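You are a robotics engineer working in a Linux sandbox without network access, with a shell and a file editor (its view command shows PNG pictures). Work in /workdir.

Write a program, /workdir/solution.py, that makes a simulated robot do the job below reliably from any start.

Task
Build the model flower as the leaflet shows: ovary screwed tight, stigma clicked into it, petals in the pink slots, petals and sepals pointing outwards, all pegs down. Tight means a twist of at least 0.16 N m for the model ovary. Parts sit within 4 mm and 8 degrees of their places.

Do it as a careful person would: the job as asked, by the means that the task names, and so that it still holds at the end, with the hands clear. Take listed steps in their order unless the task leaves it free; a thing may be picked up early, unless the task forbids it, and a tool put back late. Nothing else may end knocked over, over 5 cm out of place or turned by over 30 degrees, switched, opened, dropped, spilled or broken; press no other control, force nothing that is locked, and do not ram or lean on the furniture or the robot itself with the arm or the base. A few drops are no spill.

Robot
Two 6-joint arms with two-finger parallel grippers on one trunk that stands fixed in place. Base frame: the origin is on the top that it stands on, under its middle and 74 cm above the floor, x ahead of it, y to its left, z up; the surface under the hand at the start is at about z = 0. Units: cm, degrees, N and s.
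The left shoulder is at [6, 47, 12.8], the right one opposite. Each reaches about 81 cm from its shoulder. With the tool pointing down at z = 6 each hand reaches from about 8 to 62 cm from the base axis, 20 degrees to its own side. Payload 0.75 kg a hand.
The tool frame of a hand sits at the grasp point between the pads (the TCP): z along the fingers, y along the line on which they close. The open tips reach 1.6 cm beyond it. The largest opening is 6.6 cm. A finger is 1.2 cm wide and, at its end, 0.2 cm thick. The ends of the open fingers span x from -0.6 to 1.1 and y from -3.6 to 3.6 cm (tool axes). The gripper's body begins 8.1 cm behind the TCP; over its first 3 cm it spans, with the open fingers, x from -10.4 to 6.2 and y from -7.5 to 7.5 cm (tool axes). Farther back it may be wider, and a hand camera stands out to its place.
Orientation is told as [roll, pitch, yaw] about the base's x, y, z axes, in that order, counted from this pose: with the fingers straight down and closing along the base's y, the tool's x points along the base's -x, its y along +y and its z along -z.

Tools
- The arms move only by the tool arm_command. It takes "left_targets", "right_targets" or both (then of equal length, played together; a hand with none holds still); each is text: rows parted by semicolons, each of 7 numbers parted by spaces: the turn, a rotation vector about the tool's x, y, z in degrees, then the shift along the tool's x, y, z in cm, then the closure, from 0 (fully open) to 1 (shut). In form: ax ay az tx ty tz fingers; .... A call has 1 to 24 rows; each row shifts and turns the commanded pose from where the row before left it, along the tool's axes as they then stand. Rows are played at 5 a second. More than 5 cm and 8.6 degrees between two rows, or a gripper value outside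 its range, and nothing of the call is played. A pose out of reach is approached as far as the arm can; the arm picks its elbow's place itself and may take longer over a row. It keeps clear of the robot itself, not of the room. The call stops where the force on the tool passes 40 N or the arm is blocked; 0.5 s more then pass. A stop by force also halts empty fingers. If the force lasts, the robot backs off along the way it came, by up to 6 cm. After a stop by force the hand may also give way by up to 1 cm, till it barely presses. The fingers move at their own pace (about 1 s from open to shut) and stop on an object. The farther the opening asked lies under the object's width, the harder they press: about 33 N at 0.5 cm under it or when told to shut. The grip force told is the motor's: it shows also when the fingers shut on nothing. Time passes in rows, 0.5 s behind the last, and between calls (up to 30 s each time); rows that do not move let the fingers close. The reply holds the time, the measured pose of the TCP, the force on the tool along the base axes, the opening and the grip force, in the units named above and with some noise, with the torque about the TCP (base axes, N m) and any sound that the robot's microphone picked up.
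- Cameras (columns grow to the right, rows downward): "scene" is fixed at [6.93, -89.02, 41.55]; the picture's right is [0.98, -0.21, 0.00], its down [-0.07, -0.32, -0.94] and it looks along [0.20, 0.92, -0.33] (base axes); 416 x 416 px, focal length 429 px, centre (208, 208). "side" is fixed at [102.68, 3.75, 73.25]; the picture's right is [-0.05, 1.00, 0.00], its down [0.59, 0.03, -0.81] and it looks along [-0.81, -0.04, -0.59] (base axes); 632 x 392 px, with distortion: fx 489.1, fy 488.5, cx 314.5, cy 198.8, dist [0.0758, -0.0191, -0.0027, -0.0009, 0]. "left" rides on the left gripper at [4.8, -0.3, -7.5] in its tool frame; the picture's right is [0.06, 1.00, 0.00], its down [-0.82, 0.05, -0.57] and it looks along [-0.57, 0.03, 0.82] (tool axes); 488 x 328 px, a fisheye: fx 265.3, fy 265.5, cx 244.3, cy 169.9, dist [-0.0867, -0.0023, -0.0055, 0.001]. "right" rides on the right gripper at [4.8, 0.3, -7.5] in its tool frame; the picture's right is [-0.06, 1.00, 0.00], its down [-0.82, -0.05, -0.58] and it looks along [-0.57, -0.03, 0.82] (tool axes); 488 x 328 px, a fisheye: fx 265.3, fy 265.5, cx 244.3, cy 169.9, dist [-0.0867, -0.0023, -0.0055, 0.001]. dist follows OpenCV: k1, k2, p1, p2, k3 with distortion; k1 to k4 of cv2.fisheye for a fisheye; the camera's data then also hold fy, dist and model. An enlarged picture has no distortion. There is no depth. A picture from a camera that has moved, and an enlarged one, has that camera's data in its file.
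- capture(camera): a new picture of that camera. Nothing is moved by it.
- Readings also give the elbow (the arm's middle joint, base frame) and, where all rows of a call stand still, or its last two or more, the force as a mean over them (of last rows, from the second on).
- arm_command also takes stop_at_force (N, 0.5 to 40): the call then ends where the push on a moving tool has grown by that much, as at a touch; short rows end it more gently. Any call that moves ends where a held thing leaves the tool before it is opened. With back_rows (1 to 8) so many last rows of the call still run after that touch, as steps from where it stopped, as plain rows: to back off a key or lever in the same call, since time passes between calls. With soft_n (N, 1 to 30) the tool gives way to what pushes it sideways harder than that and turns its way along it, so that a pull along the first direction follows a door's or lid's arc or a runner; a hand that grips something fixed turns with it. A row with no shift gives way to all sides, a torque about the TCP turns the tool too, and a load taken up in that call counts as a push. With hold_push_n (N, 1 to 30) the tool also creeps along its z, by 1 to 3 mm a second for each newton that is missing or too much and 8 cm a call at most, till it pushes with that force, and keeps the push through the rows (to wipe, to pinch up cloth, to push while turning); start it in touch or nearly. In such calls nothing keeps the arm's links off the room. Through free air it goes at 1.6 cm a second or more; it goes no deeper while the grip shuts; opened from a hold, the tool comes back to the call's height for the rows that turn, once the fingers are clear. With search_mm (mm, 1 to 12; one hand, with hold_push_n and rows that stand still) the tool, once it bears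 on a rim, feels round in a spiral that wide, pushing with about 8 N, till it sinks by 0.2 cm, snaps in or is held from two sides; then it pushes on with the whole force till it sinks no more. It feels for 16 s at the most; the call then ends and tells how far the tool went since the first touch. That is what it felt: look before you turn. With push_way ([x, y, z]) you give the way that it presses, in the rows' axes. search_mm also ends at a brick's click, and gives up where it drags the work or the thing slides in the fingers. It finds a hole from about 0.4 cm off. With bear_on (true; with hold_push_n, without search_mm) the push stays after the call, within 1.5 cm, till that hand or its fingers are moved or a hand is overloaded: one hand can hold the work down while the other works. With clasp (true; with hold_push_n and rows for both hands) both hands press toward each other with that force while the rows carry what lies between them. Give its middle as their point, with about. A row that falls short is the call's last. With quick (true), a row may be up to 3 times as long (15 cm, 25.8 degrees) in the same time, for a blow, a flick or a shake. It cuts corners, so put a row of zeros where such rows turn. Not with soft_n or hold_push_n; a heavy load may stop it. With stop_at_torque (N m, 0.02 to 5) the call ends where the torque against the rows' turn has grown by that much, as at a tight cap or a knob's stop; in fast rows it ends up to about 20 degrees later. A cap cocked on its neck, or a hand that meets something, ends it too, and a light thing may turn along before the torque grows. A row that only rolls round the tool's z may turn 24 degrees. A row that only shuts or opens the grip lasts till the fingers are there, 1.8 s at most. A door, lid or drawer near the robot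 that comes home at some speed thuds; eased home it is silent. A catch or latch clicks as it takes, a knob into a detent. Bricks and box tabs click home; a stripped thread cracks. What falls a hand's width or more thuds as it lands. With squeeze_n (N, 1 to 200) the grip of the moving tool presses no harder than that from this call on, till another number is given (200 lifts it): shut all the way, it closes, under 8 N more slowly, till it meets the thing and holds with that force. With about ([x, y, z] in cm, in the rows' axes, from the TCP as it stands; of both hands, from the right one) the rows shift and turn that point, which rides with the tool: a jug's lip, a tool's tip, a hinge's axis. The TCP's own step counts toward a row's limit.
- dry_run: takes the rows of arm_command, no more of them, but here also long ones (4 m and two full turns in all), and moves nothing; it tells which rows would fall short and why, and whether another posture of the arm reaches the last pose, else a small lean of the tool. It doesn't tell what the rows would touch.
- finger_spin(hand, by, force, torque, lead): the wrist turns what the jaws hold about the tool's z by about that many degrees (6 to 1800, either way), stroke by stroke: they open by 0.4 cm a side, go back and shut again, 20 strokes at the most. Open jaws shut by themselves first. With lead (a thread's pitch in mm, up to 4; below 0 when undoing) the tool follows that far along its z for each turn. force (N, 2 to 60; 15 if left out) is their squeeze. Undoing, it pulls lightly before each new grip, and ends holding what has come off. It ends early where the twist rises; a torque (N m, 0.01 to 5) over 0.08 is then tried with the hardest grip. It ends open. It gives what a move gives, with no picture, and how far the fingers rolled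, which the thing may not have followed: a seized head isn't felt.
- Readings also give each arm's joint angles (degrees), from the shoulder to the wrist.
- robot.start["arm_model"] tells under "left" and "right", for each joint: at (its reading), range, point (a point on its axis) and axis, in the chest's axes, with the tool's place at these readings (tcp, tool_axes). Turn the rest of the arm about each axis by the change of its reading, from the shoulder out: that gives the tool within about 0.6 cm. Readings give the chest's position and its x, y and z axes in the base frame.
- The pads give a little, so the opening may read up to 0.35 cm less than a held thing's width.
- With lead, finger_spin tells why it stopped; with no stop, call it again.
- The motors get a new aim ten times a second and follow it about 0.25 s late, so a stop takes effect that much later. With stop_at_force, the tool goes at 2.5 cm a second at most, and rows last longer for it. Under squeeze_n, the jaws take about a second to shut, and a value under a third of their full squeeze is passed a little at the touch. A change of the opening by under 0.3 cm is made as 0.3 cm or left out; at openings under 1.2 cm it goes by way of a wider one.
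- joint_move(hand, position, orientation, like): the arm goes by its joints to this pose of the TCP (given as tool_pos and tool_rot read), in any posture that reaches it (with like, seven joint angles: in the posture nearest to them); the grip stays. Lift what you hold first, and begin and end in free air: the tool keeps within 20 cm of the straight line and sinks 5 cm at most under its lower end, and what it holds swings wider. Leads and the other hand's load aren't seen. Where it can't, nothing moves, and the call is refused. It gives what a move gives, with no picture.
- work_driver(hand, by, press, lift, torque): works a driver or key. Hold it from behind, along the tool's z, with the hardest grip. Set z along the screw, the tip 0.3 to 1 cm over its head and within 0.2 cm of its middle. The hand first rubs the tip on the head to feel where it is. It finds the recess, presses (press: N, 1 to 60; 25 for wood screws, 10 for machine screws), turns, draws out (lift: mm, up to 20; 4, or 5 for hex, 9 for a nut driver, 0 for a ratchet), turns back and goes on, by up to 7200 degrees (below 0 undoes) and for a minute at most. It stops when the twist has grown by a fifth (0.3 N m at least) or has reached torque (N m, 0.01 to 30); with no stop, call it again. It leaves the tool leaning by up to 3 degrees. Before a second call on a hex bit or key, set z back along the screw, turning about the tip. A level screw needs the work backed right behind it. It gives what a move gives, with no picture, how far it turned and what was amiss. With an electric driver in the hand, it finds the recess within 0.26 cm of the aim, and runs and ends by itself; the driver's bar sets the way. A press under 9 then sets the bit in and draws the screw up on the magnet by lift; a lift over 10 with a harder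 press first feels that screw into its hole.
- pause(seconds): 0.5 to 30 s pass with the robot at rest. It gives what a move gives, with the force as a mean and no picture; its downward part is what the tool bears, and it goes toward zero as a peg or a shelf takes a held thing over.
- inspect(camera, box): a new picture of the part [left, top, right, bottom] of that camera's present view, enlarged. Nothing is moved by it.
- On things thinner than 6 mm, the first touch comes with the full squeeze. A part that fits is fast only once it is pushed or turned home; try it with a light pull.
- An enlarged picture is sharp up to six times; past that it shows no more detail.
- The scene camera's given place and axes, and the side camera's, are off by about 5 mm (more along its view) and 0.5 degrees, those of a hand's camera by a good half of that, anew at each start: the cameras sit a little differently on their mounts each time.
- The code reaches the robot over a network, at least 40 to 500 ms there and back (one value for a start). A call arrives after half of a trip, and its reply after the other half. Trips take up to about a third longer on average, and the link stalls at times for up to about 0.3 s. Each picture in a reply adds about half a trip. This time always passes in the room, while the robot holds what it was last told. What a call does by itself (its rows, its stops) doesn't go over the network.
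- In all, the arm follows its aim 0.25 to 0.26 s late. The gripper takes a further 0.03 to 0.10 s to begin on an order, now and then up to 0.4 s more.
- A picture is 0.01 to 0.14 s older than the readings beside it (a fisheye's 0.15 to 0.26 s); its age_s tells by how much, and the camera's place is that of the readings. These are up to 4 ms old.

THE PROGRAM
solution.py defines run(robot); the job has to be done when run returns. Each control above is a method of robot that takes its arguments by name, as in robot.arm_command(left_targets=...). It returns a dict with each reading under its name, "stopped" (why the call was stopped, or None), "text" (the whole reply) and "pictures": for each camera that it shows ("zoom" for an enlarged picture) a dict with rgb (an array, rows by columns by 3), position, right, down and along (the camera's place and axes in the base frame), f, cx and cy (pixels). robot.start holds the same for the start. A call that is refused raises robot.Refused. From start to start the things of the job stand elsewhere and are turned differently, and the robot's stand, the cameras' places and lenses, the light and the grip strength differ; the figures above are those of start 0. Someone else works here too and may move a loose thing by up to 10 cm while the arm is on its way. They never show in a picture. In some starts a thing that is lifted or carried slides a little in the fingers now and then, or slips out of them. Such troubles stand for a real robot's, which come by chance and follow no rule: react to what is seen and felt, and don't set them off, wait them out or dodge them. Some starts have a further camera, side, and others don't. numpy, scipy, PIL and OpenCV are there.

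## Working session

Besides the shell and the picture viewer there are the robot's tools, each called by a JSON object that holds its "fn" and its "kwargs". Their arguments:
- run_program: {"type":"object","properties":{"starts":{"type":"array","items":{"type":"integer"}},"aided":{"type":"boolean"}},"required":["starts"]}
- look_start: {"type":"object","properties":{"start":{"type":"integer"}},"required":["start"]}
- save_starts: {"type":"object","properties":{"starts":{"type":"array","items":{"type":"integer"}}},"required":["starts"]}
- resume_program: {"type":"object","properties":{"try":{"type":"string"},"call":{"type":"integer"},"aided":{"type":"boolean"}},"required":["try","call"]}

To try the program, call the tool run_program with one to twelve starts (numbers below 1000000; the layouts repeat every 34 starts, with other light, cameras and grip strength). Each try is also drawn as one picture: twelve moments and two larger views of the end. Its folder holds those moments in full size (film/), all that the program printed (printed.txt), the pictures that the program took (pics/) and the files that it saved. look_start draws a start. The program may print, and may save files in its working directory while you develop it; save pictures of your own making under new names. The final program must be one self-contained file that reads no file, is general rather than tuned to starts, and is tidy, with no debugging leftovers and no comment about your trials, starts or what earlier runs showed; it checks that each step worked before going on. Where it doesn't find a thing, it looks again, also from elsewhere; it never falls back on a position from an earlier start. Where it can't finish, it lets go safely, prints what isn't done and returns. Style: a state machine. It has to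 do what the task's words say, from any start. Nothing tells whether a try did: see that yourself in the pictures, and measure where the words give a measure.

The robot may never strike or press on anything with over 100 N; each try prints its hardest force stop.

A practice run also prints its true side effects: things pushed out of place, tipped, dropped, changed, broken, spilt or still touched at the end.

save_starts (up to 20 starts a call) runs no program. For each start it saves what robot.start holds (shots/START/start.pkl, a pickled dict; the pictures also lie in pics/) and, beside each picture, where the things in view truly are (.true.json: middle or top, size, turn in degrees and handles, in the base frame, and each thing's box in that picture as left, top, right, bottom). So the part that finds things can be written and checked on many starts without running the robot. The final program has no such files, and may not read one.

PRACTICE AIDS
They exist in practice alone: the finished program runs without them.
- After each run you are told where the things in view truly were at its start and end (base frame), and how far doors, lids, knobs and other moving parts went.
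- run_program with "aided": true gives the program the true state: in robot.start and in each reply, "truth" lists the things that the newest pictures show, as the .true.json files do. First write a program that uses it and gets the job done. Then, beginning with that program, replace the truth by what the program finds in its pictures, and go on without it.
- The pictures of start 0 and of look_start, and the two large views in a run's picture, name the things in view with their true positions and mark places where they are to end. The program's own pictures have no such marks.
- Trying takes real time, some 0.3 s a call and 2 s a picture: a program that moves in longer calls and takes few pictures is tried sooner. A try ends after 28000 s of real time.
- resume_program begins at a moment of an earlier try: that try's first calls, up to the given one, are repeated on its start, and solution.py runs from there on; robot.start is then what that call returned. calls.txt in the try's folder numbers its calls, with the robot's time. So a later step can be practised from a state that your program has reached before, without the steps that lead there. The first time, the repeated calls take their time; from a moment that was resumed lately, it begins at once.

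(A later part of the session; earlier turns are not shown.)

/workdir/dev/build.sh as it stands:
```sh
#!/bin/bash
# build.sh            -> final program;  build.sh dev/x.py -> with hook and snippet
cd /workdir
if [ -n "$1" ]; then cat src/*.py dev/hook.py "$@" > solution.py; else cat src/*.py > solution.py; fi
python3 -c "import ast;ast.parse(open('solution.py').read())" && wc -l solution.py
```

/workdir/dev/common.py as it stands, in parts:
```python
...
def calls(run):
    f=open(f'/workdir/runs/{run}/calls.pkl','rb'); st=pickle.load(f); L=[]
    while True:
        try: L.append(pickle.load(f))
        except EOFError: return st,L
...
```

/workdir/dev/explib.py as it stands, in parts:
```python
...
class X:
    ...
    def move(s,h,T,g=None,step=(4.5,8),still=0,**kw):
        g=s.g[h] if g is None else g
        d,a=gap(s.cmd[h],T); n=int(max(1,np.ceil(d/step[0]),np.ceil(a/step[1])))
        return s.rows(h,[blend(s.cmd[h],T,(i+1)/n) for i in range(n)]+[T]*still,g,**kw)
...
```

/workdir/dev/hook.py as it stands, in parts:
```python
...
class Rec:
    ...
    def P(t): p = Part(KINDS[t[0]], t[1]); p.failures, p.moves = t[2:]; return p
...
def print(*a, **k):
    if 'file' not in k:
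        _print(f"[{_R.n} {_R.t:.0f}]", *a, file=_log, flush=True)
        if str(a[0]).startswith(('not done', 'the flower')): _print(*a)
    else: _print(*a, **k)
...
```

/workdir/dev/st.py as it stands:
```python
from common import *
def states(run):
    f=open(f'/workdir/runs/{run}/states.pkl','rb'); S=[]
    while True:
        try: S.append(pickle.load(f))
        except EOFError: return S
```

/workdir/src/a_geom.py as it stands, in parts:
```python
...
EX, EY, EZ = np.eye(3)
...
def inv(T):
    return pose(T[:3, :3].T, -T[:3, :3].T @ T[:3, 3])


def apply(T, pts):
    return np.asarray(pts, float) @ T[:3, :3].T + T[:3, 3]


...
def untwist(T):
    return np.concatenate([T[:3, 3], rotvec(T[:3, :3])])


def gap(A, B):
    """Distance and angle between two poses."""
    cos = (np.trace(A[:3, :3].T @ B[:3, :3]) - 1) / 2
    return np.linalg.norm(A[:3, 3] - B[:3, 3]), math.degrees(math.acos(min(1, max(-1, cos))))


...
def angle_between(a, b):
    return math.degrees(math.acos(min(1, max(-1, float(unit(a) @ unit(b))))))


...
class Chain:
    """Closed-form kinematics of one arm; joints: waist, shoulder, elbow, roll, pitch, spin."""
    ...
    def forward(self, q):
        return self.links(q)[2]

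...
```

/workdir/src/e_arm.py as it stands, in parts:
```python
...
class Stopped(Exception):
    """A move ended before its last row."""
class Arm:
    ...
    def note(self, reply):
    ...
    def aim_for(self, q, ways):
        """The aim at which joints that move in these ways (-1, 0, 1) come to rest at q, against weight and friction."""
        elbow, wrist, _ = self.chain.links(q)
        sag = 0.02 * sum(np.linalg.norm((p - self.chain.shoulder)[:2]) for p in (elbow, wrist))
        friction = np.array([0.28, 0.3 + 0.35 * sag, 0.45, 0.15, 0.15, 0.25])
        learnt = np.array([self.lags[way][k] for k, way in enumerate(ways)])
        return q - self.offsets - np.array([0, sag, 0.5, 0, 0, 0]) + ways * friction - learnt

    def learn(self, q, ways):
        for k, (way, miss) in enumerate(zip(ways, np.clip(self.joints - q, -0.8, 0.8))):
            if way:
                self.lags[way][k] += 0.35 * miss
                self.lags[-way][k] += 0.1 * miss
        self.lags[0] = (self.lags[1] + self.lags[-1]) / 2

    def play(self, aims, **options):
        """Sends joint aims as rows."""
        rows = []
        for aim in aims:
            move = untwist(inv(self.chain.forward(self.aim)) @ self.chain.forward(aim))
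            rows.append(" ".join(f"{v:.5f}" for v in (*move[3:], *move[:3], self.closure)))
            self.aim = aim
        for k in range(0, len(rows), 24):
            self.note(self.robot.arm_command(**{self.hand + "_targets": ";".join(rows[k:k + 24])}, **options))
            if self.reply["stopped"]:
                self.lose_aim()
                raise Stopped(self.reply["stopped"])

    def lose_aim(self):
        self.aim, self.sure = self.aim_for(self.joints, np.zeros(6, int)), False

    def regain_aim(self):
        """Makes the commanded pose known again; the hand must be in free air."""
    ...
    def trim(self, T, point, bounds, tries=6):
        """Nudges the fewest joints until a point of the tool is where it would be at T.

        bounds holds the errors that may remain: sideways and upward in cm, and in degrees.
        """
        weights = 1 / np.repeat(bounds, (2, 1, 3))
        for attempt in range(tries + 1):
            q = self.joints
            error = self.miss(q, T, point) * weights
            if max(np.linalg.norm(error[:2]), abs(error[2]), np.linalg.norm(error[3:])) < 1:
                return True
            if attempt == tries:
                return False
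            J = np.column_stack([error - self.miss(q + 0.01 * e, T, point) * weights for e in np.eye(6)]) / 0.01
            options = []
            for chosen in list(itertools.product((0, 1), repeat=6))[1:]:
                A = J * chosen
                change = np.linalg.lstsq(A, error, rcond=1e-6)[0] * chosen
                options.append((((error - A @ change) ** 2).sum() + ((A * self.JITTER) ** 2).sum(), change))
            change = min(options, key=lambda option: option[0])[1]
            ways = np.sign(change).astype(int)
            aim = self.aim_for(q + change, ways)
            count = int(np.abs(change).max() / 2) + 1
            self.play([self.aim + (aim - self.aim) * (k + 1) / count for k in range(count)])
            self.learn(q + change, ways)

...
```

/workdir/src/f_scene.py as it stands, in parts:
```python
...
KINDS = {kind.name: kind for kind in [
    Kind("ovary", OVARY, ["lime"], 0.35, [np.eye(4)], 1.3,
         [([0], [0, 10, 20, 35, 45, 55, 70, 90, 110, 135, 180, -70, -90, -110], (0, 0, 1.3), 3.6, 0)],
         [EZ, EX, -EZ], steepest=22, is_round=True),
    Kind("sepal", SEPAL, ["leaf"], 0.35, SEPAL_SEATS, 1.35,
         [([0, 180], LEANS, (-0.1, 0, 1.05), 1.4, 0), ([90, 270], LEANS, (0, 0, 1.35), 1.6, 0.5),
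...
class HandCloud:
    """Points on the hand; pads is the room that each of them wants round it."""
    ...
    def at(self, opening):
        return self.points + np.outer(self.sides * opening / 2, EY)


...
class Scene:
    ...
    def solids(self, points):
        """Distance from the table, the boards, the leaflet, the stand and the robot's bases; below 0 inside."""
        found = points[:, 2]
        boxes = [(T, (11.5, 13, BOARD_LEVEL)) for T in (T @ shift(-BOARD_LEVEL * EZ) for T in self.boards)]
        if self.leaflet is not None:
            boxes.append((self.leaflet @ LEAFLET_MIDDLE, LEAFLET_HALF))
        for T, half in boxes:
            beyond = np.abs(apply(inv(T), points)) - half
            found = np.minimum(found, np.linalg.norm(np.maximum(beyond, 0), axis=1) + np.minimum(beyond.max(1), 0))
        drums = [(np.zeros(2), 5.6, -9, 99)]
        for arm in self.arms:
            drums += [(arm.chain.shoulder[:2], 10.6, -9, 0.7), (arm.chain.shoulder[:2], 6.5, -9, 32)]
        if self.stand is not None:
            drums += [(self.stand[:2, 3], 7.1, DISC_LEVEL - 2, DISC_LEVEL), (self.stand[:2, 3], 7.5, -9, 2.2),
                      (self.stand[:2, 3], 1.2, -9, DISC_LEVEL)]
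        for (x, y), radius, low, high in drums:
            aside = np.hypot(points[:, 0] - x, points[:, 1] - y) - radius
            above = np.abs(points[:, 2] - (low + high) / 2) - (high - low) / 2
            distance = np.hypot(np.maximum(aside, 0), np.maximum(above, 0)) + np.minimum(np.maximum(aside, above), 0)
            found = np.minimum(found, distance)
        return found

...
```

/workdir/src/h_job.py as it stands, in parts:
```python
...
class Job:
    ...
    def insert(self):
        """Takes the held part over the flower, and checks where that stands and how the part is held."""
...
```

```bash
cd /workdir
python3 - <<'E'
p='src/e_arm.py'; s=open(p).read()
old=s[s.index("    def play(self"):s.index("    def lose_aim(self")]
new='''    def play(self, aims, **options):
        """Sends joint aims as rows; an aim that is too far for one row takes several."""
        longest, fine = np.array([4.4, 7.6]) * (3 if options.get("quick") else 1), [self.aim]
        for aim in aims:
            count = int((gap(self.chain.forward(fine[-1]), self.chain.forward(aim)) / longest).max()) + 1
            fine += [*np.linspace(fine[-1], aim, count + 1)[1:]]
        for k in range(0, len(fine) - 1, 24):
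            poses = [self.chain.forward(q) for q in fine[k:k + 25]]
            moves = [untwist(inv(a) @ b) for a, b in zip(poses, poses[1:])]
            rows = ";".join(" ".join(f"{v:.5f}" for v in (*move[3:], *move[:3], self.closure)) for move in moves)
            self.note(self.robot.arm_command(**{self.hand + "_targets": rows}, **options))
            self.aim = fine[k + len(moves)]
            if self.reply["stopped"] or "out of reach" in self.reply["text"]:
                self.lose_aim()
                raise Stopped(self.reply["stopped"] or "out of reach")

'''
s=s.replace(old,new)
s=s.replace('''                self.lags[-way][k] += 0.1 * miss
        self.lags[0] = (self.lags[1] + self.lags[-1]) / 2
''','''                self.lags[-way][k] += 0.1 * miss
        self.lags = {way: np.clip(lag, -1.2, 1.2) for way, lag in self.lags.items()}
        self.lags[0] = (self.lags[1] + self.lags[-1]) / 2
''')
s=s.replace('''            ways = np.sign(change).astype(int)
            aim = self.aim_for(q + change, ways)
''','''            change *= min(1, 5 / np.abs(change).max())
            ways = np.sign(change).astype(int)
            aim = self.aim_for(q + change, ways)
''')
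open(p,'w').write(s)
p='src/f_scene.py'; s=open(p).read()
s=s.replace('''            drums += [(arm.chain.shoulder[:2], 10.6, -9, 0.7), (arm.chain.shoulder[:2], 6.5, -9, 32)]''','''            drums += [(arm.chain.shoulder[:2], 10.7, -9, 9.0), (arm.chain.shoulder[:2], 6.5, -9, 32)]''')
open(p,'w').write(s)
E
echo "def STOP(job,state): return state.__name__=='choose'" > dev/e9.py; dev/build.sh dev/e9.py
```

```text
2072 solution.py
```

```bash
cd /workdir && cat >> dev/hook.py <<'E'
E
python3 - <<'E'
import sys; sys.path.insert(0,'/workdir/dev')
from st import *
S=states('021_start2'); st,L=calls('021_start2')
d=S[-1][1]; a=d['arms']['right']; c=Chain.__new__(Chain); c.__dict__.update(a['chain'])
H=HandCloud(.35,.6,.8)
for k,(n,kw,o) in enumerate(L):
    if isinstance(o,dict) and o.get('stopped') and 'force' in o['stopped']:
        q=np.delete(o['right_joint angles'],2)+a['offsets']; P=apply(c.forward(q),H.at(o['right_gripper_width'])); r=np.hypot(*(P[:,:2]-c.shoulder[:2]).T)
        print(k,o['stopped'][-110:-45],[round(r[(P[:,2]>=z)&(P[:,2]<z+1)].min(initial=99),1) for z in range(0,12)],P[:,2].min())
E
```

```text
359  (the readings are from after the stop) (hand on the robot's body [np.float64(12.4), np.float64(12.0), np.float64(11.7), np.float64(11.3), np.float64(10.9), np.float64(10.6), np.float64(10.5), np.float64(10.3), np.float64(9.4), np.float64(8.5), np.float64(8.8), np.float64(9.5)] 0.009058125855083698
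383 ol passed its limit at 47 N (the readings are from after the stop [np.float64(14.1), np.float64(13.7), np.float64(13.3), np.float64(13.0), np.float64(12.7), np.float64(12.4), np.float64(12.3), np.float64(12.4), np.float64(12.7), np.float64(12.0), np.float64(12.3), np.float64(12.9)] 0.01704838686543253
429 ol passed its limit at 46 N (the readings are from after the stop [np.float64(15.9), np.float64(15.4), np.float64(15.0), np.float64(14.5), np.float64(14.1), np.float64(13.7), np.float64(13.5), np.float64(13.6), np.float64(12.8), np.float64(12.0), np.float64(12.2), np.float64(12.6)] 0.04209697126827727
```

{"fn": "run_program", "kwargs": {"starts": [4,5,6,7,8,11,12,13,14,15,17,18]}}

```text
start 4: the program ran to its end; ended at 86 s after 51 calls; force stops 0; side effects: none; picture: runs/024_start4/film.png
truly, at the start (base frame, cm): flower model stand middle [32.1, -1.8, 6.3], turned -165.0 degrees; model petal middle [21.2, 31.9, 1.4], turned -87.0 degrees; model sepal middle [26.0, -19.8, 2.0], turned -89.0 degrees; model stamen middle [41.5, -19.5, 4.8], turned -89.0 degrees; model petal middle [28.1, 23.9, 2.8], turned -81.0 degrees; model sepal middle [26.1, -24.8, 2.0], turned -89.0 degrees; model stamen middle [41.5, -24.5, 4.8], turned -89.0 degrees; model petal middle [29.4, 15.4, 2.8], turned -81.0 degrees; model sepal middle [12.7, -25.8, 0.9], turned -21.0 degrees; model stamen middle [41.6, -29.5, 4.8], turned -89.0 degrees; model petal middle [37.6, 34.0, 2.8], turned -81.0 degrees; model sepal middle [26.3, -34.8, 2.0], turned -89.0 degrees; model stamen middle [41.7, -34.5, 4.8], turned -89.0 degrees; model petal middle [38.9, 25.6, 2.8], turned -81.0 degrees; model sepal middle [22.9, -41.4, 1.9], turned -111.0 degrees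; model stamen middle [41.8, -39.5, 4.8], turned -89.0 degrees
truly, at the end (base frame, cm): flower model stand middle [32.1, -1.8, 6.3], turned -165.0 degrees; model petal middle [21.2, 31.9, 1.4], turned -87.0 degrees; model sepal middle [26.0, -19.8, 2.0], turned -89.0 degrees; model stamen middle [41.5, -19.5, 4.8], turned -89.0 degrees; model petal middle [28.1, 23.9, 2.8], turned -81.0 degrees; model sepal middle [26.1, -24.8, 2.0], turned -89.0 degrees; model stamen middle [41.5, -24.5, 4.8], turned -89.0 degrees; model petal middle [29.4, 15.4, 2.8], turned -81.0 degrees; model sepal middle [12.7, -25.8, 0.9], turned -21.0 degrees; model stamen middle [41.6, -29.5, 4.8], turned -89.0 degrees; model petal middle [37.6, 34.0, 2.8], turned -81.0 degrees; model sepal middle [26.3, -34.8, 2.0], turned -89.0 degrees; model stamen middle [41.7, -34.5, 4.8], turned -89.0 degrees; model petal middle [38.9, 25.6, 2.8], turned -81.0 degrees; model sepal middle [22.9, -41.4, 1.9], turned -111.0 degrees; model stamen middle [41.8, -39.5, 4.8], turned -89.0 degrees
t 84.8 calls 51 pics 23

start 5: the program ran to its end; ended at 72 s after 51 calls; force stops 0; side effects: none; picture: runs/024_start5/film.png
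truly, at the start (base frame, cm): flower model stand middle [29.7, 0.1, 6.3], turned 29.0 degrees; model petal middle [24.8, 37.9, 2.8], turned -87.0 degrees; model sepal middle [26.7, -21.4, 2.0], turned -82.0 degrees; model stamen middle [42.0, -19.2, 4.8], turned -82.0 degrees; model petal middle [25.3, 29.3, 2.8], turned -87.0 degrees; model sepal middle [27.4, -26.3, 2.0], turned -82.0 degrees; model stamen middle [42.7, -24.1, 4.8], turned -82.0 degrees; model petal middle [25.8, 20.7, 2.8], turned -87.0 degrees; model sepal middle [28.1, -31.3, 2.0], turned -82.0 degrees; model stamen middle [43.4, -29.1, 4.8], turned -82.0 degrees; model petal middle [35.8, 38.5, 2.8], turned -87.0 degrees; model sepal middle [12.0, -29.2, 0.9], turned -152.0 degrees; model stamen middle [44.1, -34.0, 4.8], turned -82.0 degrees; model petal middle [36.3, 29.9, 2.8], turned -87.0 degrees; model sepal middle [29.5, -41.2, 2.0], turned -82.0 degrees; model stamen middle [44.8, -39.0, 4.8], turned -82.0 degrees
truly, at the end (base frame, cm): flower model stand middle [29.7, 0.1, 6.3], turned 29.0 degrees; model petal middle [24.8, 37.9, 2.8], turned -87.0 degrees; model sepal middle [26.7, -21.4, 2.0], turned -82.0 degrees; model stamen middle [42.0, -19.2, 4.8], turned -82.0 degrees; model petal middle [25.3, 29.3, 2.8], turned -87.0 degrees; model sepal middle [27.4, -26.3, 2.0], turned -82.0 degrees; model stamen middle [42.7, -24.1, 4.8], turned -82.0 degrees; model petal middle [25.8, 20.7, 2.8], turned -87.0 degrees; model sepal middle [28.1, -31.3, 2.0], turned -82.0 degrees; model stamen middle [43.4, -29.1, 4.8], turned -82.0 degrees; model petal middle [35.8, 38.5, 2.8], turned -87.0 degrees; model sepal middle [12.0, -29.2, 0.9], turned -152.0 degrees; model stamen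 middle [44.1, -34.0, 4.8], turned -82.0 degrees; model petal middle [36.3, 29.9, 2.8], turned -87.0 degrees; model sepal middle [29.5, -41.2, 2.0], turned -82.0 degrees; model stamen middle [44.8, -39.0, 4.8], turned -82.0 degrees
t 71.4 calls 51 pics 23

start 6: the program ran to its end; ended at 73 s after 51 calls; force stops 0; side effects: none; picture: runs/024_start6/film.png
truly, at the start (base frame, cm): flower model stand middle [27.7, -2.2, 6.3], turned 85.0 degrees; model petal middle [25.6, 41.5, 1.4], turned -125.0 degrees; model sepal middle [23.8, -16.5, 1.5], turned 164.0 degrees; model stamen middle [43.6, -19.6, 4.8], turned -86.0 degrees; model petal middle [26.9, 28.8, 2.8], turned -94.0 degrees; model sepal middle [28.6, -25.7, 2.0], turned -86.0 degrees; model stamen middle [44.0, -24.6, 4.8], turned -86.0 degrees; model petal middle [26.4, 20.2, 2.8], turned -94.0 degrees; model sepal middle [14.2, -34.9, 0.9], turned 69.0 degrees; model stamen middle [44.3, -29.6, 4.8], turned -86.0 degrees; model petal middle [38.4, 36.7, 2.8], turned -94.0 degrees; model sepal middle [10.4, -28.1, 0.9], turned 102.0 degrees; model stamen middle [44.7, -34.6, 4.8], turned -86.0 degrees; model petal middle [37.9, 28.1, 2.8], turned -94.0 degrees; model sepal middle [36.7, -47.9, 1.2], turned 105.0 degrees; model stamen middle [45.0, -39.6, 4.8], turned -86.0 degrees
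truly, at the end (base frame, cm): flower model stand middle [27.7, -2.2, 6.3], turned 85.0 degrees; model petal middle [25.6, 41.5, 1.4], turned -125.0 degrees; model sepal middle [23.8, -16.5, 1.5], turned 164.0 degrees; model stamen middle [43.6, -19.6, 4.8], turned -86.0 degrees; model petal middle [26.9, 28.8, 2.8], turned -94.0 degrees; model sepal middle [28.6, -25.7, 2.0], turned -86.0 degrees; model stamen middle [44.0, -24.6, 4.8], turned -86.0 degrees; model petal middle [26.4, 20.2, 2.8], turned -94.0 degrees; model sepal middle [14.2, -34.9, 0.9], turned 69.0 degrees; model stamen middle [44.3, -29.6, 4.8], turned -86.0 degrees; model petal middle [38.4, 36.7, 2.8], turned -94.0 degrees; model sepal middle [10.4, -28.1, 0.9], turned 102.0 degrees; model stamen middle [44.7, -34.6, 4.8], turned -86.0 degrees; model petal middle [37.9, 28.1, 2.8], turned -94.0 degrees; model sepal middle [36.7, -47.9, 1.2], turned 105.0 degrees; model stamen middle [45.0, -39.6, 4.8], turned -86.0 degrees
t 73.1 calls 51 pics 23

start 7: the program ran to its end; ended at 70 s after 51 calls; force stops 0; side effects: none; picture: runs/024_start7/film.png
truly, at the start (base frame, cm): flower model stand middle [27.5, -2.7, 6.3], turned 64.0 degrees; model petal middle [25.0, 32.5, 2.8], turned -70.0 degrees; model sepal middle [26.1, -21.5, 2.0], turned -90.0 degrees; model stamen middle [41.5, -21.5, 4.8], turned -90.0 degrees; model petal middle [27.9, 24.4, 2.8], turned -70.0 degrees; model sepal middle [26.1, -26.5, 2.0], turned -90.0 degrees; model stamen middle [41.5, -26.5, 4.8], turned -90.0 degrees; model petal middle [30.8, 16.3, 2.8], turned -70.0 degrees; model sepal middle [16.4, -28.5, 0.9], turned 7.0 degrees; model stamen middle [41.5, -31.5, 4.8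], turned -90.0 degrees; model petal middle [35.4, 36.2, 2.8], turned -70.0 degrees; model sepal middle [21.1, -37.7, 1.8], turned -45.0 degrees; model stamen middle [41.5, -36.5, 4.8], turned -90.0 degrees; model petal middle [38.3, 28.1, 2.8], turned -70.0 degrees; model sepal middle [33.4, -43.4, 1.9], turned -27.0 degrees; model stamen middle [41.5, -41.5, 4.8], turned -90.0 degrees
truly, at the end (base frame, cm): flower model stand middle [27.5, -2.7, 6.3], turned 64.0 degrees; model petal middle [25.0, 32.5, 2.8], turned -70.0 degrees; model sepal middle [26.1, -21.5, 2.0], turned -90.0 degrees; model stamen middle [41.5, -21.5, 4.8], turned -90.0 degrees; model petal middle [27.9, 24.4, 2.8], turned -70.0 degrees; model sepal middle [26.1, -26.5, 2.0], turned -90.0 degrees; model stamen middle [41.5, -26.5, 4.8], turned -90.0 degrees; model petal middle [30.8, 16.3, 2.8], turned -70.0 degrees; model sepal middle [16.4, -28.5, 0.9], turned 7.0 degrees; model stamen middle [41.5, -31.5, 4.8], turned -90.0 degrees; model petal middle [35.4, 36.2, 2.8], turned -70.0 degrees; model sepal middle [21.1, -37.7, 1.8], turned -45.0 degrees; model stamen middle [41.5, -36.5, 4.8], turned -90.0 degrees; model petal middle [38.3, 28.1, 2.8], turned -70.0 degrees; model sepal middle [33.4, -43.4, 1.9], turned -27.0 degrees; model stamen middle [41.5, -41.5, 4.8], turned -90.0 degrees
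t 69.9 calls 51 pics 23

start 8: the program ran to its end; ended at 75 s after 51 calls; force stops 0; side effects: none; picture: runs/024_start8/film.png
truly, at the start (base frame, cm): flower model stand middle [33.8, -2.3, 6.3], turned -22.0 degrees; model petal middle [23.0, 41.7, 1.4], turned -55.0 degrees; model sepal middle [29.0, -20.9, 2.0], turned -93.0 degrees; model stamen middle [44.4, -21.7, 4.8], turned -93.0 degrees; model petal middle [27.2, 29.3, 2.8], turned -92.0 degrees; model sepal middle [28.7, -25.9, 2.0], turned -93.0 degrees; model stamen middle [44.1, -26.7, 4.8], turned -93.0 degrees; model petal middle [26.8, 20.7, 2.8], turned -92.0 degrees; model sepal middle [11.3, -29.8, 0.9], turned -47.0 degrees; model stamen middle [43.8, -31.7, 4.8], turned -93.0 degrees; model petal middle [38.5, 37.4, 2.8], turned -92.0 degrees; model sepal middle [28.2, -35.9, 2.0], turned -93.0 degrees; model stamen middle [43.6, -36.7, 4.8], turned -93.0 degrees; model petal middle [38.2, 28.8, 2.8], turned -92.0 degrees; model sepal middle [27.9, -40.9, 2.0], turned -93.0 degrees; model stamen middle [43.3, -41.7, 4.8], turned -93.0 degrees
truly, at the end (base frame, cm): flower model stand middle [33.8, -2.3, 6.3], turned -22.0 degrees; model petal middle [23.0, 41.7, 1.4], turned -55.0 degrees; model sepal middle [29.0, -20.9, 2.0], turned -93.0 degrees; model stamen middle [44.4, -21.7, 4.8], turned -93.0 degrees; model petal middle [27.2, 29.3, 2.8], turned -92.0 degrees; model sepal middle [28.7, -25.9, 2.0], turned -93.0 degrees; model stamen middle [44.1, -26.7, 4.8], turned -93.0 degrees; model petal middle [26.8, 20.7, 2.8], turned -92.0 degrees; model sepal middle [11.3, -29.8, 0.9], turned -47.0 degrees; model stamen middle [43.8, -31.7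, 4.8], turned -93.0 degrees; model petal middle [38.5, 37.4, 2.8], turned -92.0 degrees; model sepal middle [28.2, -35.9, 2.0], turned -93.0 degrees; model stamen middle [43.6, -36.7, 4.8], turned -93.0 degrees; model petal middle [38.2, 28.8, 2.8], turned -92.0 degrees; model sepal middle [27.9, -40.9, 2.0], turned -93.0 degrees; model stamen middle [43.3, -41.7, 4.8], turned -93.0 degrees
t 74.5 calls 51 pics 23

start 11: the program ran to its end; ended at 80 s after 51 calls; force stops 0; side effects: none; picture: runs/024_start11/film.png
truly, at the start (base frame, cm): flower model stand middle [29.1, 2.2, 6.3], turned 9.0 degrees; model petal middle [24.5, 42.5, 2.8], turned -99.0 degrees; model sepal middle [21.1, -16.5, 2.0], turned -90.0 degrees; model stamen middle [36.5, -16.5, 4.8], turned -90.0 degrees; model petal middle [23.1, 34.1, 2.8], turned -99.0 degrees; model sepal middle [21.1, -21.5, 2.0], turned -90.0 degrees; model stamen middle [36.5, -21.5, 4.8], turned -90.0 degrees; model petal middle [21.7, 25.6, 2.8], turned -99.0 degrees; model sepal middle [8.2, -26.1, 0.9], turned -154.0 degrees; model stamen middle [36.5, -26.5, 4.8], turned -90.0 degrees; model petal middle [35.3, 40.8, 2.8], turned -99.0 degrees; model sepal middle [21.1, -31.5, 2.0], turned -90.0 degrees; model stamen middle [36.5, -31.5, 4.8], turned -90.0 degrees; model petal middle [33.9, 32.3, 2.8], turned -99.0 degrees; model sepal middle [21.1, -36.5, 2.0], turned -90.0 degrees; model stamen middle [36.5, -36.5, 4.8], turned -90.0 degrees
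truly, at the end (base frame, cm): flower model stand middle [29.1, 2.2, 6.3], turned 9.0 degrees; model petal middle [24.5, 42.5, 2.8], turned -99.0 degrees; model sepal middle [21.1, -16.5, 2.0], turned -90.0 degrees; model stamen middle [36.5, -16.5, 4.8], turned -90.0 degrees; model petal middle [23.1, 34.1, 2.8], turned -99.0 degrees; model sepal middle [21.1, -21.5, 2.0], turned -90.0 degrees; model stamen middle [36.5, -21.5, 4.8], turned -90.0 degrees; model petal middle [21.7, 25.6, 2.8], turned -99.0 degrees; model sepal middle [8.2, -26.1, 0.9], turned -154.0 degrees; model stamen middle [36.5, -26.5, 4.8], turned -90.0 degrees; model petal middle [35.3, 40.8, 2.8], turned -99.0 degrees; model sepal middle [21.1, -31.5, 2.0], turned -90.0 degrees; model stamen middle [36.5, -31.5, 4.8], turned -90.0 degrees; model petal middle [33.9, 32.3, 2.8], turned -99.0 degrees; model sepal middle [21.1, -36.5, 2.0], turned -90.0 degrees; model stamen middle [36.5, -36.5, 4.8], turned -90.0 degrees
t 79.8 calls 51 pics 23

start 12: the program ran to its end; ended at 83 s after 51 calls; force stops 0; side effects: none; picture: runs/024_start12/film.png
truly, at the start (base frame, cm): flower model stand middle [28.0, -0.7, 6.3], turned -24.0 degrees; model petal middle [25.8, 34.4, 2.8], turned -84.0 degrees; model sepal middle [26.8, -21.2, 2.0], turned -92.0 degrees; model stamen middle [42.2, -21.8, 4.8], turned -92.0 degrees; model petal middle [26.7, 25.8, 2.8], turned -84.0 degrees; model sepal middle [26.6, -26.2, 2.0], turned -92.0 degrees; model stamen middle [42.0, -26.8, 4.8], turned -92.0 degrees; model petal middle [27.6, 17.3, 2.8], turned -84.0 degrees; model sepal middle [15.3, -29.8, 0.9], turned -151.0 degrees; model stamen middle [41.8, -31.8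, 4.8], turned -92.0 degrees; model petal middle [36.8, 41.9, 0.5], turned 83.0 degrees; model sepal middle [26.3, -36.2, 2.0], turned -92.0 degrees; model stamen middle [41.7, -36.8, 4.8], turned -92.0 degrees; model petal middle [37.6, 27.0, 2.8], turned -84.0 degrees; model sepal middle [26.1, -41.2, 2.0], turned -92.0 degrees; model stamen middle [41.5, -41.8, 4.8], turned -92.0 degrees
truly, at the end (base frame, cm): flower model stand middle [28.0, -0.7, 6.3], turned -24.0 degrees; model petal middle [25.8, 34.4, 2.8], turned -84.0 degrees; model sepal middle [26.8, -21.2, 2.0], turned -92.0 degrees; model stamen middle [42.2, -21.8, 4.8], turned -92.0 degrees; model petal middle [26.7, 25.8, 2.8], turned -84.0 degrees; model sepal middle [26.6, -26.2, 2.0], turned -92.0 degrees; model stamen middle [42.0, -26.8, 4.8], turned -92.0 degrees; model petal middle [27.6, 17.3, 2.8], turned -84.0 degrees; model sepal middle [15.3, -29.8, 0.9], turned -151.0 degrees; model stamen middle [41.8, -31.8, 4.8], turned -92.0 degrees; model petal middle [36.8, 41.9, 0.5], turned 83.0 degrees; model sepal middle [26.3, -36.2, 2.0], turned -92.0 degrees; model stamen middle [41.7, -36.8, 4.8], turned -92.0 degrees; model petal middle [37.6, 27.0, 2.8], turned -84.0 degrees; model sepal middle [26.1, -41.2, 2.0], turned -92.0 degrees; model stamen middle [41.5, -41.8, 4.8], turned -92.0 degrees
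t 82.8 calls 51 pics 23

start 13: the program ran to its end; ended at 75 s after 51 calls; force stops 0; side effects: none; picture: runs/024_start13/film.png
truly, at the start (base frame, cm): flower model stand middle [28.1, 1.9, 6.3], turned -150.0 degrees; model petal middle [22.2, 45.8, 1.4], turned -150.0 degrees; model sepal middle [21.1, -16.5, 2.0], turned -90.0 degrees; model stamen middle [36.5, -16.5, 4.8], turned -90.0 degrees; model petal middle [24.2, 32.7, 2.8], turned -90.0 degrees; model sepal middle [21.1, -21.5, 2.0], turned -90.0 degrees; model stamen middle [36.5, -21.5, 4.8], turned -90.0 degrees; model petal middle [24.2, 24.1, 2.8], turned -90.0 degrees; model sepal middle [4.4, -21.6, 0.9], turned 0.0 degrees; model stamen middle [36.5, -26.5, 4.8], turned -90.0 degrees; model petal middle [35.2, 41.3, 2.8], turned -90.0 degrees; model sepal middle [21.1, -31.5, 2.0], turned -90.0 degrees; model stamen middle [36.5, -31.5, 4.8], turned -90.0 degrees; model petal middle [35.2, 32.7, 2.8], turned -90.0 degrees; model sepal middle [21.1, -36.5, 2.0], turned -90.0 degrees; model stamen middle [36.5, -36.5, 4.8], turned -90.0 degrees
truly, at the end (base frame, cm): flower model stand middle [28.1, 1.9, 6.3], turned -150.0 degrees; model petal middle [22.2, 45.8, 1.4], turned -150.0 degrees; model sepal middle [21.1, -16.5, 2.0], turned -90.0 degrees; model stamen middle [36.5, -16.5, 4.8], turned -90.0 degrees; model petal middle [24.2, 32.7, 2.8], turned -90.0 degrees; model sepal middle [21.1, -21.5, 2.0], turned -90.0 degrees; model stamen middle [36.5, -21.5, 4.8], turned -90.0 degrees; model petal middle [24.2, 24.1, 2.8], turned -90.0 degrees; model sepal middle [4.4, -21.6, 0.9], turned 0.0 degrees; model stamen middle [36.5, -26.5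, 4.8], turned -90.0 degrees; model petal middle [35.2, 41.3, 2.8], turned -90.0 degrees; model sepal middle [21.1, -31.5, 2.0], turned -90.0 degrees; model stamen middle [36.5, -31.5, 4.8], turned -90.0 degrees; model petal middle [35.2, 32.7, 2.8], turned -90.0 degrees; model sepal middle [21.1, -36.5, 2.0], turned -90.0 degrees; model stamen middle [36.5, -36.5, 4.8], turned -90.0 degrees
t 74.3 calls 51 pics 23

start 14: the program ran to its end; ended at 75 s after 51 calls; force stops 0; side effects: none; picture: runs/024_start14/film.png
truly, at the start (base frame, cm): flower model stand middle [34.6, 0.1, 6.3], turned -104.0 degrees; model petal middle [28.1, 45.6, 2.8], turned -90.0 degrees; model sepal middle [26.1, -16.5, 2.0], turned -90.0 degrees; model stamen middle [41.5, -16.5, 4.8], turned -90.0 degrees; model petal middle [28.1, 37.0, 2.8], turned -90.0 degrees; model sepal middle [26.1, -21.5, 2.0], turned -90.0 degrees; model stamen middle [41.5, -21.5, 4.8], turned -90.0 degrees; model petal middle [27.4, 25.0, 1.4], turned 59.0 degrees; model sepal middle [15.2, -23.8, 0.9], turned -1.0 degrees; model stamen middle [41.5, -26.5, 4.8], turned -90.0 degrees; model petal middle [39.1, 45.6, 2.8], turned -90.0 degrees; model sepal middle [12.1, -32.9, 0.9], turned 105.0 degrees; model stamen middle [41.5, -31.5, 4.8], turned -90.0 degrees; model petal middle [43.5, 37.2, 1.4], turned 79.0 degrees; model sepal middle [31.0, -38.6, 2.0], turned -24.0 degrees; model stamen middle [41.5, -36.5, 4.8], turned -90.0 degrees
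truly, at the end (base frame, cm): flower model stand middle [34.6, 0.1, 6.3], turned -104.0 degrees; model petal middle [28.1, 45.6, 2.8], turned -90.0 degrees; model sepal middle [26.1, -16.5, 2.0], turned -90.0 degrees; model stamen middle [41.5, -16.5, 4.8], turned -90.0 degrees; model petal middle [28.1, 37.0, 2.8], turned -90.0 degrees; model sepal middle [26.1, -21.5, 2.0], turned -90.0 degrees; model stamen middle [41.5, -21.5, 4.8], turned -90.0 degrees; model petal middle [27.4, 25.0, 1.4], turned 59.0 degrees; model sepal middle [15.2, -23.8, 0.9], turned -1.0 degrees; model stamen middle [41.5, -26.5, 4.8], turned -90.0 degrees; model petal middle [39.1, 45.6, 2.8], turned -90.0 degrees; model sepal middle [12.1, -32.9, 0.9], turned 105.0 degrees; model stamen middle [41.5, -31.5, 4.8], turned -90.0 degrees; model petal middle [43.5, 37.2, 1.4], turned 79.0 degrees; model sepal middle [31.0, -38.6, 2.0], turned -24.0 degrees; model stamen middle [41.5, -36.5, 4.8], turned -90.0 degrees
t 74.4 calls 51 pics 23

start 15: the program ran to its end; ended at 72 s after 51 calls; force stops 0; side effects: none; picture: runs/024_start15/film.png
truly, at the start (base frame, cm): flower model stand middle [27.6, -3.3, 6.3], turned 85.0 degrees; model petal middle [21.3, 37.9, 1.4], turned -91.0 degrees; model sepal middle [27.5, -21.1, 2.0], turned -93.0 degrees; model stamen middle [42.9, -21.9, 4.8], turned -93.0 degrees; model petal middle [27.4, 29.8, 2.8], turned -88.0 degrees; model sepal middle [27.2, -26.1, 2.0], turned -93.0 degrees; model stamen middle [42.6, -26.9, 4.8], turned -93.0 degrees; model petal middle [27.3, 18.2, 1.4], turned 26.0 degrees; model sepal middle [27.0, -31.1, 2.0], turned -93.0 degrees; model stamen middle [42.4, -31.9,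 4.8], turned -93.0 degrees; model petal middle [38.1, 38.7, 2.8], turned -88.0 degrees; model sepal middle [26.7, -36.1, 2.0], turned -93.0 degrees; model stamen middle [42.1, -36.9, 4.8], turned -93.0 degrees; model petal middle [38.4, 30.2, 2.8], turned -88.0 degrees; model sepal middle [26.5, -41.1, 2.0], turned -93.0 degrees; model stamen middle [41.9, -41.9, 4.8], turned -93.0 degrees
truly, at the end (base frame, cm): flower model stand middle [27.6, -3.3, 6.3], turned 85.0 degrees; model petal middle [21.3, 37.9, 1.4], turned -91.0 degrees; model sepal middle [27.5, -21.1, 2.0], turned -93.0 degrees; model stamen middle [42.9, -21.9, 4.8], turned -93.0 degrees; model petal middle [27.4, 29.8, 2.8], turned -88.0 degrees; model sepal middle [27.2, -26.1, 2.0], turned -93.0 degrees; model stamen middle [42.6, -26.9, 4.8], turned -93.0 degrees; model petal middle [27.3, 18.2, 1.4], turned 26.0 degrees; model sepal middle [27.0, -31.1, 2.0], turned -93.0 degrees; model stamen middle [42.4, -31.9, 4.8], turned -93.0 degrees; model petal middle [38.1, 38.7, 2.8], turned -88.0 degrees; model sepal middle [26.7, -36.1, 2.0], turned -93.0 degrees; model stamen middle [42.1, -36.9, 4.8], turned -93.0 degrees; model petal middle [38.4, 30.2, 2.8], turned -88.0 degrees; model sepal middle [26.5, -41.1, 2.0], turned -93.0 degrees; model stamen middle [41.9, -41.9, 4.8], turned -93.0 degrees
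t 72.0 calls 51 pics 23

start 17: the program ran to its end; ended at 73 s after 51 calls; force stops 0; side effects: none; picture: runs/024_start17/film.png
truly, at the start (base frame, cm): flower model stand middle [32.2, 0.7, 6.3], turned 49.0 degrees; model petal middle [22.8, 40.6, 1.4], turned -132.0 degrees; model sepal middle [26.1, -21.5, 2.0], turned -90.0 degrees; model stamen middle [41.5, -21.5, 4.8], turned -90.0 degrees; model petal middle [28.3, 28.9, 2.8], turned -86.0 degrees; model sepal middle [26.1, -26.5, 2.0], turned -90.0 degrees; model stamen middle [41.5, -26.5, 4.8], turned -90.0 degrees; model petal middle [28.9, 20.3, 2.8], turned -86.0 degrees; model sepal middle [11.7, -29.6, 0.9], turned 160.0 degrees; model stamen middle [41.5, -31.5, 4.8], turned -90.0 degrees; model petal middle [38.6, 38.3, 2.8], turned -86.0 degrees; model sepal middle [26.1, -36.5, 2.0], turned -90.0 degrees; model stamen middle [41.5, -36.5, 4.8], turned -90.0 degrees; model petal middle [39.3, 29.7, 2.8], turned -86.0 degrees; model sepal middle [26.1, -41.5, 2.0], turned -90.0 degrees; model stamen middle [41.5, -41.5, 4.8], turned -90.0 degrees
truly, at the end (base frame, cm): flower model stand middle [32.2, 0.7, 6.3], turned 49.0 degrees; model petal middle [22.8, 40.6, 1.4], turned -132.0 degrees; model sepal middle [26.1, -21.5, 2.0], turned -90.0 degrees; model stamen middle [41.5, -21.5, 4.8], turned -90.0 degrees; model petal middle [28.3, 28.9, 2.8], turned -86.0 degrees; model sepal middle [26.1, -26.5, 2.0], turned -90.0 degrees; model stamen middle [41.5, -26.5, 4.8], turned -90.0 degrees; model petal middle [28.9, 20.3, 2.8], turned -86.0 degrees; model sepal middle [11.7, -29.6, 0.9], turned 160.0 degrees; model stamen middle [41.5, -31.5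, 4.8], turned -90.0 degrees; model petal middle [38.6, 38.3, 2.8], turned -86.0 degrees; model sepal middle [26.1, -36.5, 2.0], turned -90.0 degrees; model stamen middle [41.5, -36.5, 4.8], turned -90.0 degrees; model petal middle [39.3, 29.7, 2.8], turned -86.0 degrees; model sepal middle [26.1, -41.5, 2.0], turned -90.0 degrees; model stamen middle [41.5, -41.5, 4.8], turned -90.0 degrees
t 72.9 calls 51 pics 23

start 18: the program ran to its end; ended at 80 s after 51 calls; force stops 0; side effects: none; picture: runs/024_start18/film.png
truly, at the start (base frame, cm): flower model stand middle [34.2, -1.6, 6.3], turned 167.0 degrees; model petal middle [21.7, 39.3, 0.5], turned 89.0 degrees; model sepal middle [33.4, -19.3, 2.0], turned -175.0 degrees; model stamen middle [41.5, -21.5, 4.8], turned -90.0 degrees; model petal middle [27.8, 25.1, 2.8], turned -87.0 degrees; model sepal middle [26.1, -26.5, 2.0], turned -90.0 degrees; model stamen middle [41.5, -26.5, 4.8], turned -90.0 degrees; model petal middle [28.3, 16.5, 2.8], turned -87.0 degrees; model sepal middle [12.3, -27.3, 0.9], turned 5.0 degrees; model stamen middle [41.5, -31.5, 4.8], turned -90.0 degrees; model petal middle [38.3, 34.3, 2.8], turned -87.0 degrees; model sepal middle [26.1, -36.5, 2.0], turned -90.0 degrees; model stamen middle [41.5, -36.5, 4.8], turned -90.0 degrees; model petal middle [38.8, 25.7, 2.8], turned -87.0 degrees; model sepal middle [26.1, -41.5, 2.0], turned -90.0 degrees; model stamen middle [41.5, -41.5, 4.8], turned -90.0 degrees
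truly, at the end (base frame, cm): flower model stand middle [34.2, -1.6, 6.3], turned 167.0 degrees; model petal middle [21.7, 39.3, 0.5], turned 89.0 degrees; model sepal middle [33.4, -19.3, 2.0], turned -175.0 degrees; model stamen middle [41.5, -21.5, 4.8], turned -90.0 degrees; model petal middle [27.8, 25.1, 2.8], turned -87.0 degrees; model sepal middle [26.1, -26.5, 2.0], turned -90.0 degrees; model stamen middle [41.5, -26.5, 4.8], turned -90.0 degrees; model petal middle [28.3, 16.5, 2.8], turned -87.0 degrees; model sepal middle [12.3, -27.3, 0.9], turned 5.0 degrees; model stamen middle [41.5, -31.5, 4.8], turned -90.0 degrees; model petal middle [38.3, 34.3, 2.8], turned -87.0 degrees; model sepal middle [26.1, -36.5, 2.0], turned -90.0 degrees; model stamen middle [41.5, -36.5, 4.8], turned -90.0 degrees; model petal middle [38.8, 25.7, 2.8], turned -87.0 degrees; model sepal middle [26.1, -41.5, 2.0], turned -90.0 degrees; model stamen middle [41.5, -41.5, 4.8], turned -90.0 degrees
t 79.6 calls 51 pics 23
```

```bash
cd /workdir
cat > dev/t22.py <<'E'
from st import *
import re
np.set_printoptions(precision=1)
TR={}
for l in open('dev/summ.txt'):
    if l.startswith('=='): k=int(l.split()[1]); TR[k]=[]
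    else:
        m=re.match(r'\s+(?:flower )?model (\w+) (\[.*?\]) \[.*?\] (\S+) (\S+)',l)
        if m: TR[k].append((m[1],np.array(eval(m[2])),int(m[4])))
SC={int(r.split('start')[1]):v for r,v in pickle.load(open('dev/scenes.pkl','rb')).items()}
for run in sorted(glob.glob('runs/02[1459]_*')):
    run=run[5:]; k=int(run.split('start')[1])%34; d=next(d for n,d in states(run) if n=='choose')
    st=pickle.load(open(f'runs/{run}/calls.pkl','rb')); st={k_:v for k_,v in st.items()}
    SC[k]=(d['scene'][0],d['scene'][1],d['scene'][2],[(t[0],t[1]) for t in d['scene'][3]],st)
for k in sorted(SC):
    P,Lf,B,loose,st=SC[k]; s=f'{k}: '
    for n,c,tilt in TR[k]:
        if n=='stand':
            e=np.linalg.norm(c[:2]-P[:2,3]); s+=f'stand off {e:.1f} '*int(e>1); continue
        c2=[(np.linalg.norm(apply(T,KINDS[n].shape.centre)-c),angle_between(T[:3,2],EZ)) for m,T in loose if m==n]
        e,t=min(c2,default=(99,0))
        if e>1.3 or abs(t-tilt)>14: s+=f'BAD {n}{c} t{tilt} e{e:.1f} t{t:.0f}; '
    for m,T in loose:
        if m in('ovary','stigma') and (m=='ovary' or T[2,2]<.9): s+=f'{m} {apply(T,KINDS[m].shape.centre)} ax{T[:3,2]} '
    s+=' NO '+str([m for m in('ovary','stigma') if m not in [x[0] for x in loose]]) if len([x for x in loose if x[0] in('ovary','stigma')])<2 else ''
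    print(s,'' if len(B)==2 else 'BOARDS','LEAF' if Lf is None else round(Lf[0,3]))
pickle.dump(SC,open('dev/scenes2.pkl','wb'))
E
python3 dev/t22.py
```

```text
0: BAD sepal[ 26.1 -21.5   2. ] t3 e1.1 t173; ovary [39.  16.   3.9] ax[-0.9  0.5 -0. ] stigma [ 13.5 -33.    0.4] ax[ 0.6 -0.8  0. ]   52
1: BAD sepal[ 42.2 -47.6   1.5] t90 e20.4 t9; ovary [46.3 18.6  1.8] ax[-0.1  0.9 -0.4]   51
2: ovary [42.6 21.   4. ] ax[ 0.1 -1.  -0. ] stigma [ 10.2 -34.5   0.8] ax[ 0.9 -0.3  0. ]   51
3: stand off 1.3 BAD sepal[  4.8 -23.5   0.9] t20 e1.5 t19; BAD sepal[ 11.6 -30.7   0.9] t20 e1.4 t19; BAD sepal[ 21.1 -21.5   2. ] t3 e1.5 t4; BAD sepal[ 28.6 -14.    2. ] t28 e1.4 t26; BAD sepal[ 36.1 -41.6   1.5] t90 e1.6 t90; BAD stamen[ 36.5 -36.5   4.8] t0 e1.8 t1; BAD stamen[ 36.5 -31.5   4.8] t0 e1.6 t1; BAD stamen[ 36.5 -26.5   4.8] t0 e1.6 t1; BAD stamen[ 36.5 -21.5   4.8] t0 e1.6 t1; BAD stamen[ 36.5 -16.5   4.8] t0 e1.5 t0; ovary [36.  24.7  3.9] ax[-0.7  0.8 -0. ]   48
4: ovary [40.3 14.3  3.9] ax[-0.4 -0.9 -0. ]   53
5: ovary [39.5 21.8  4. ] ax[ 0.9  0.4 -0. ]   47
6: ovary [35.7 21.2  3.8] ax[ 1.   0.3 -0. ]   53
7: ovary [41.2 18.2  3.9] ax[-0.8  0.6 -0. ]   51
8: ovary [54.9 18.2  1.9] ax[0.2 1.  0. ]   52
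9: ovary [44.4 16.9  2.4] ax[ 0.2 -1.  -0.1] stigma [  7.3 -28.1   0.9] ax[ 0.3 -1.   0.1]   48
10: ovary [43.3 18.2  3.8] ax[-0.1 -1.  -0. ]   52
11: ovary [32.1 17.4  1.6] ax[ 0.1 -0.  -1. ]   47
12: ovary [43.2 13.3  2.5] ax[-0.   1.   0.3]   50
13: ovary [35.7 11.2  2.1] ax[-0.8  0.5 -0.4]   46
14: ovary [41.  29.1  4. ] ax[ 0.8  0.6 -0. ]   52
15: BAD sepal[ 26.5 -41.1   2. ] t3 e1.4 t175; ovary [50.6 19.7  2.1] ax[ 0.1  1.  -0.1] stigma [  9.7 -29.1   0.8] ax[-0.3  0.9  0.1]   50
16: ovary [37.8 23.   3.8] ax[ 0.2 -1.  -0. ] stigma [ 14.9 -33.4   0.4] ax[-0.2  1.   0. ]   44
17: ovary [43.  17.4  4. ] ax[-0.1 -1.  -0. ]   50
18: ovary [44.8 14.5  3.8] ax[ 0.9  0.4 -0. ] stigma [ 17.1 -29.4   0.8] ax[-0.2  1.   0. ]   51
21: ovary [38.5 16.6  3.7] ax[-0.4 -0.9 -0. ]   50
24: ovary [39.9 18.8  3.6] ax[ 0.4  0.9 -0. ] stigma [ 14.3 -27.6   0.4] ax[-0.4 -0.9  0. ]   50
28: ovary [47.5  9.9  2.1] ax[ 0.4  0.9 -0. ]   52
33: stand off 1.2 ovary [44.6 21.7  4.2] ax[-0.6 -0.8 -0. ] stigma [ 13.9 -32.1   0.4] ax[-0.3 -1.  -0. ]   50
```

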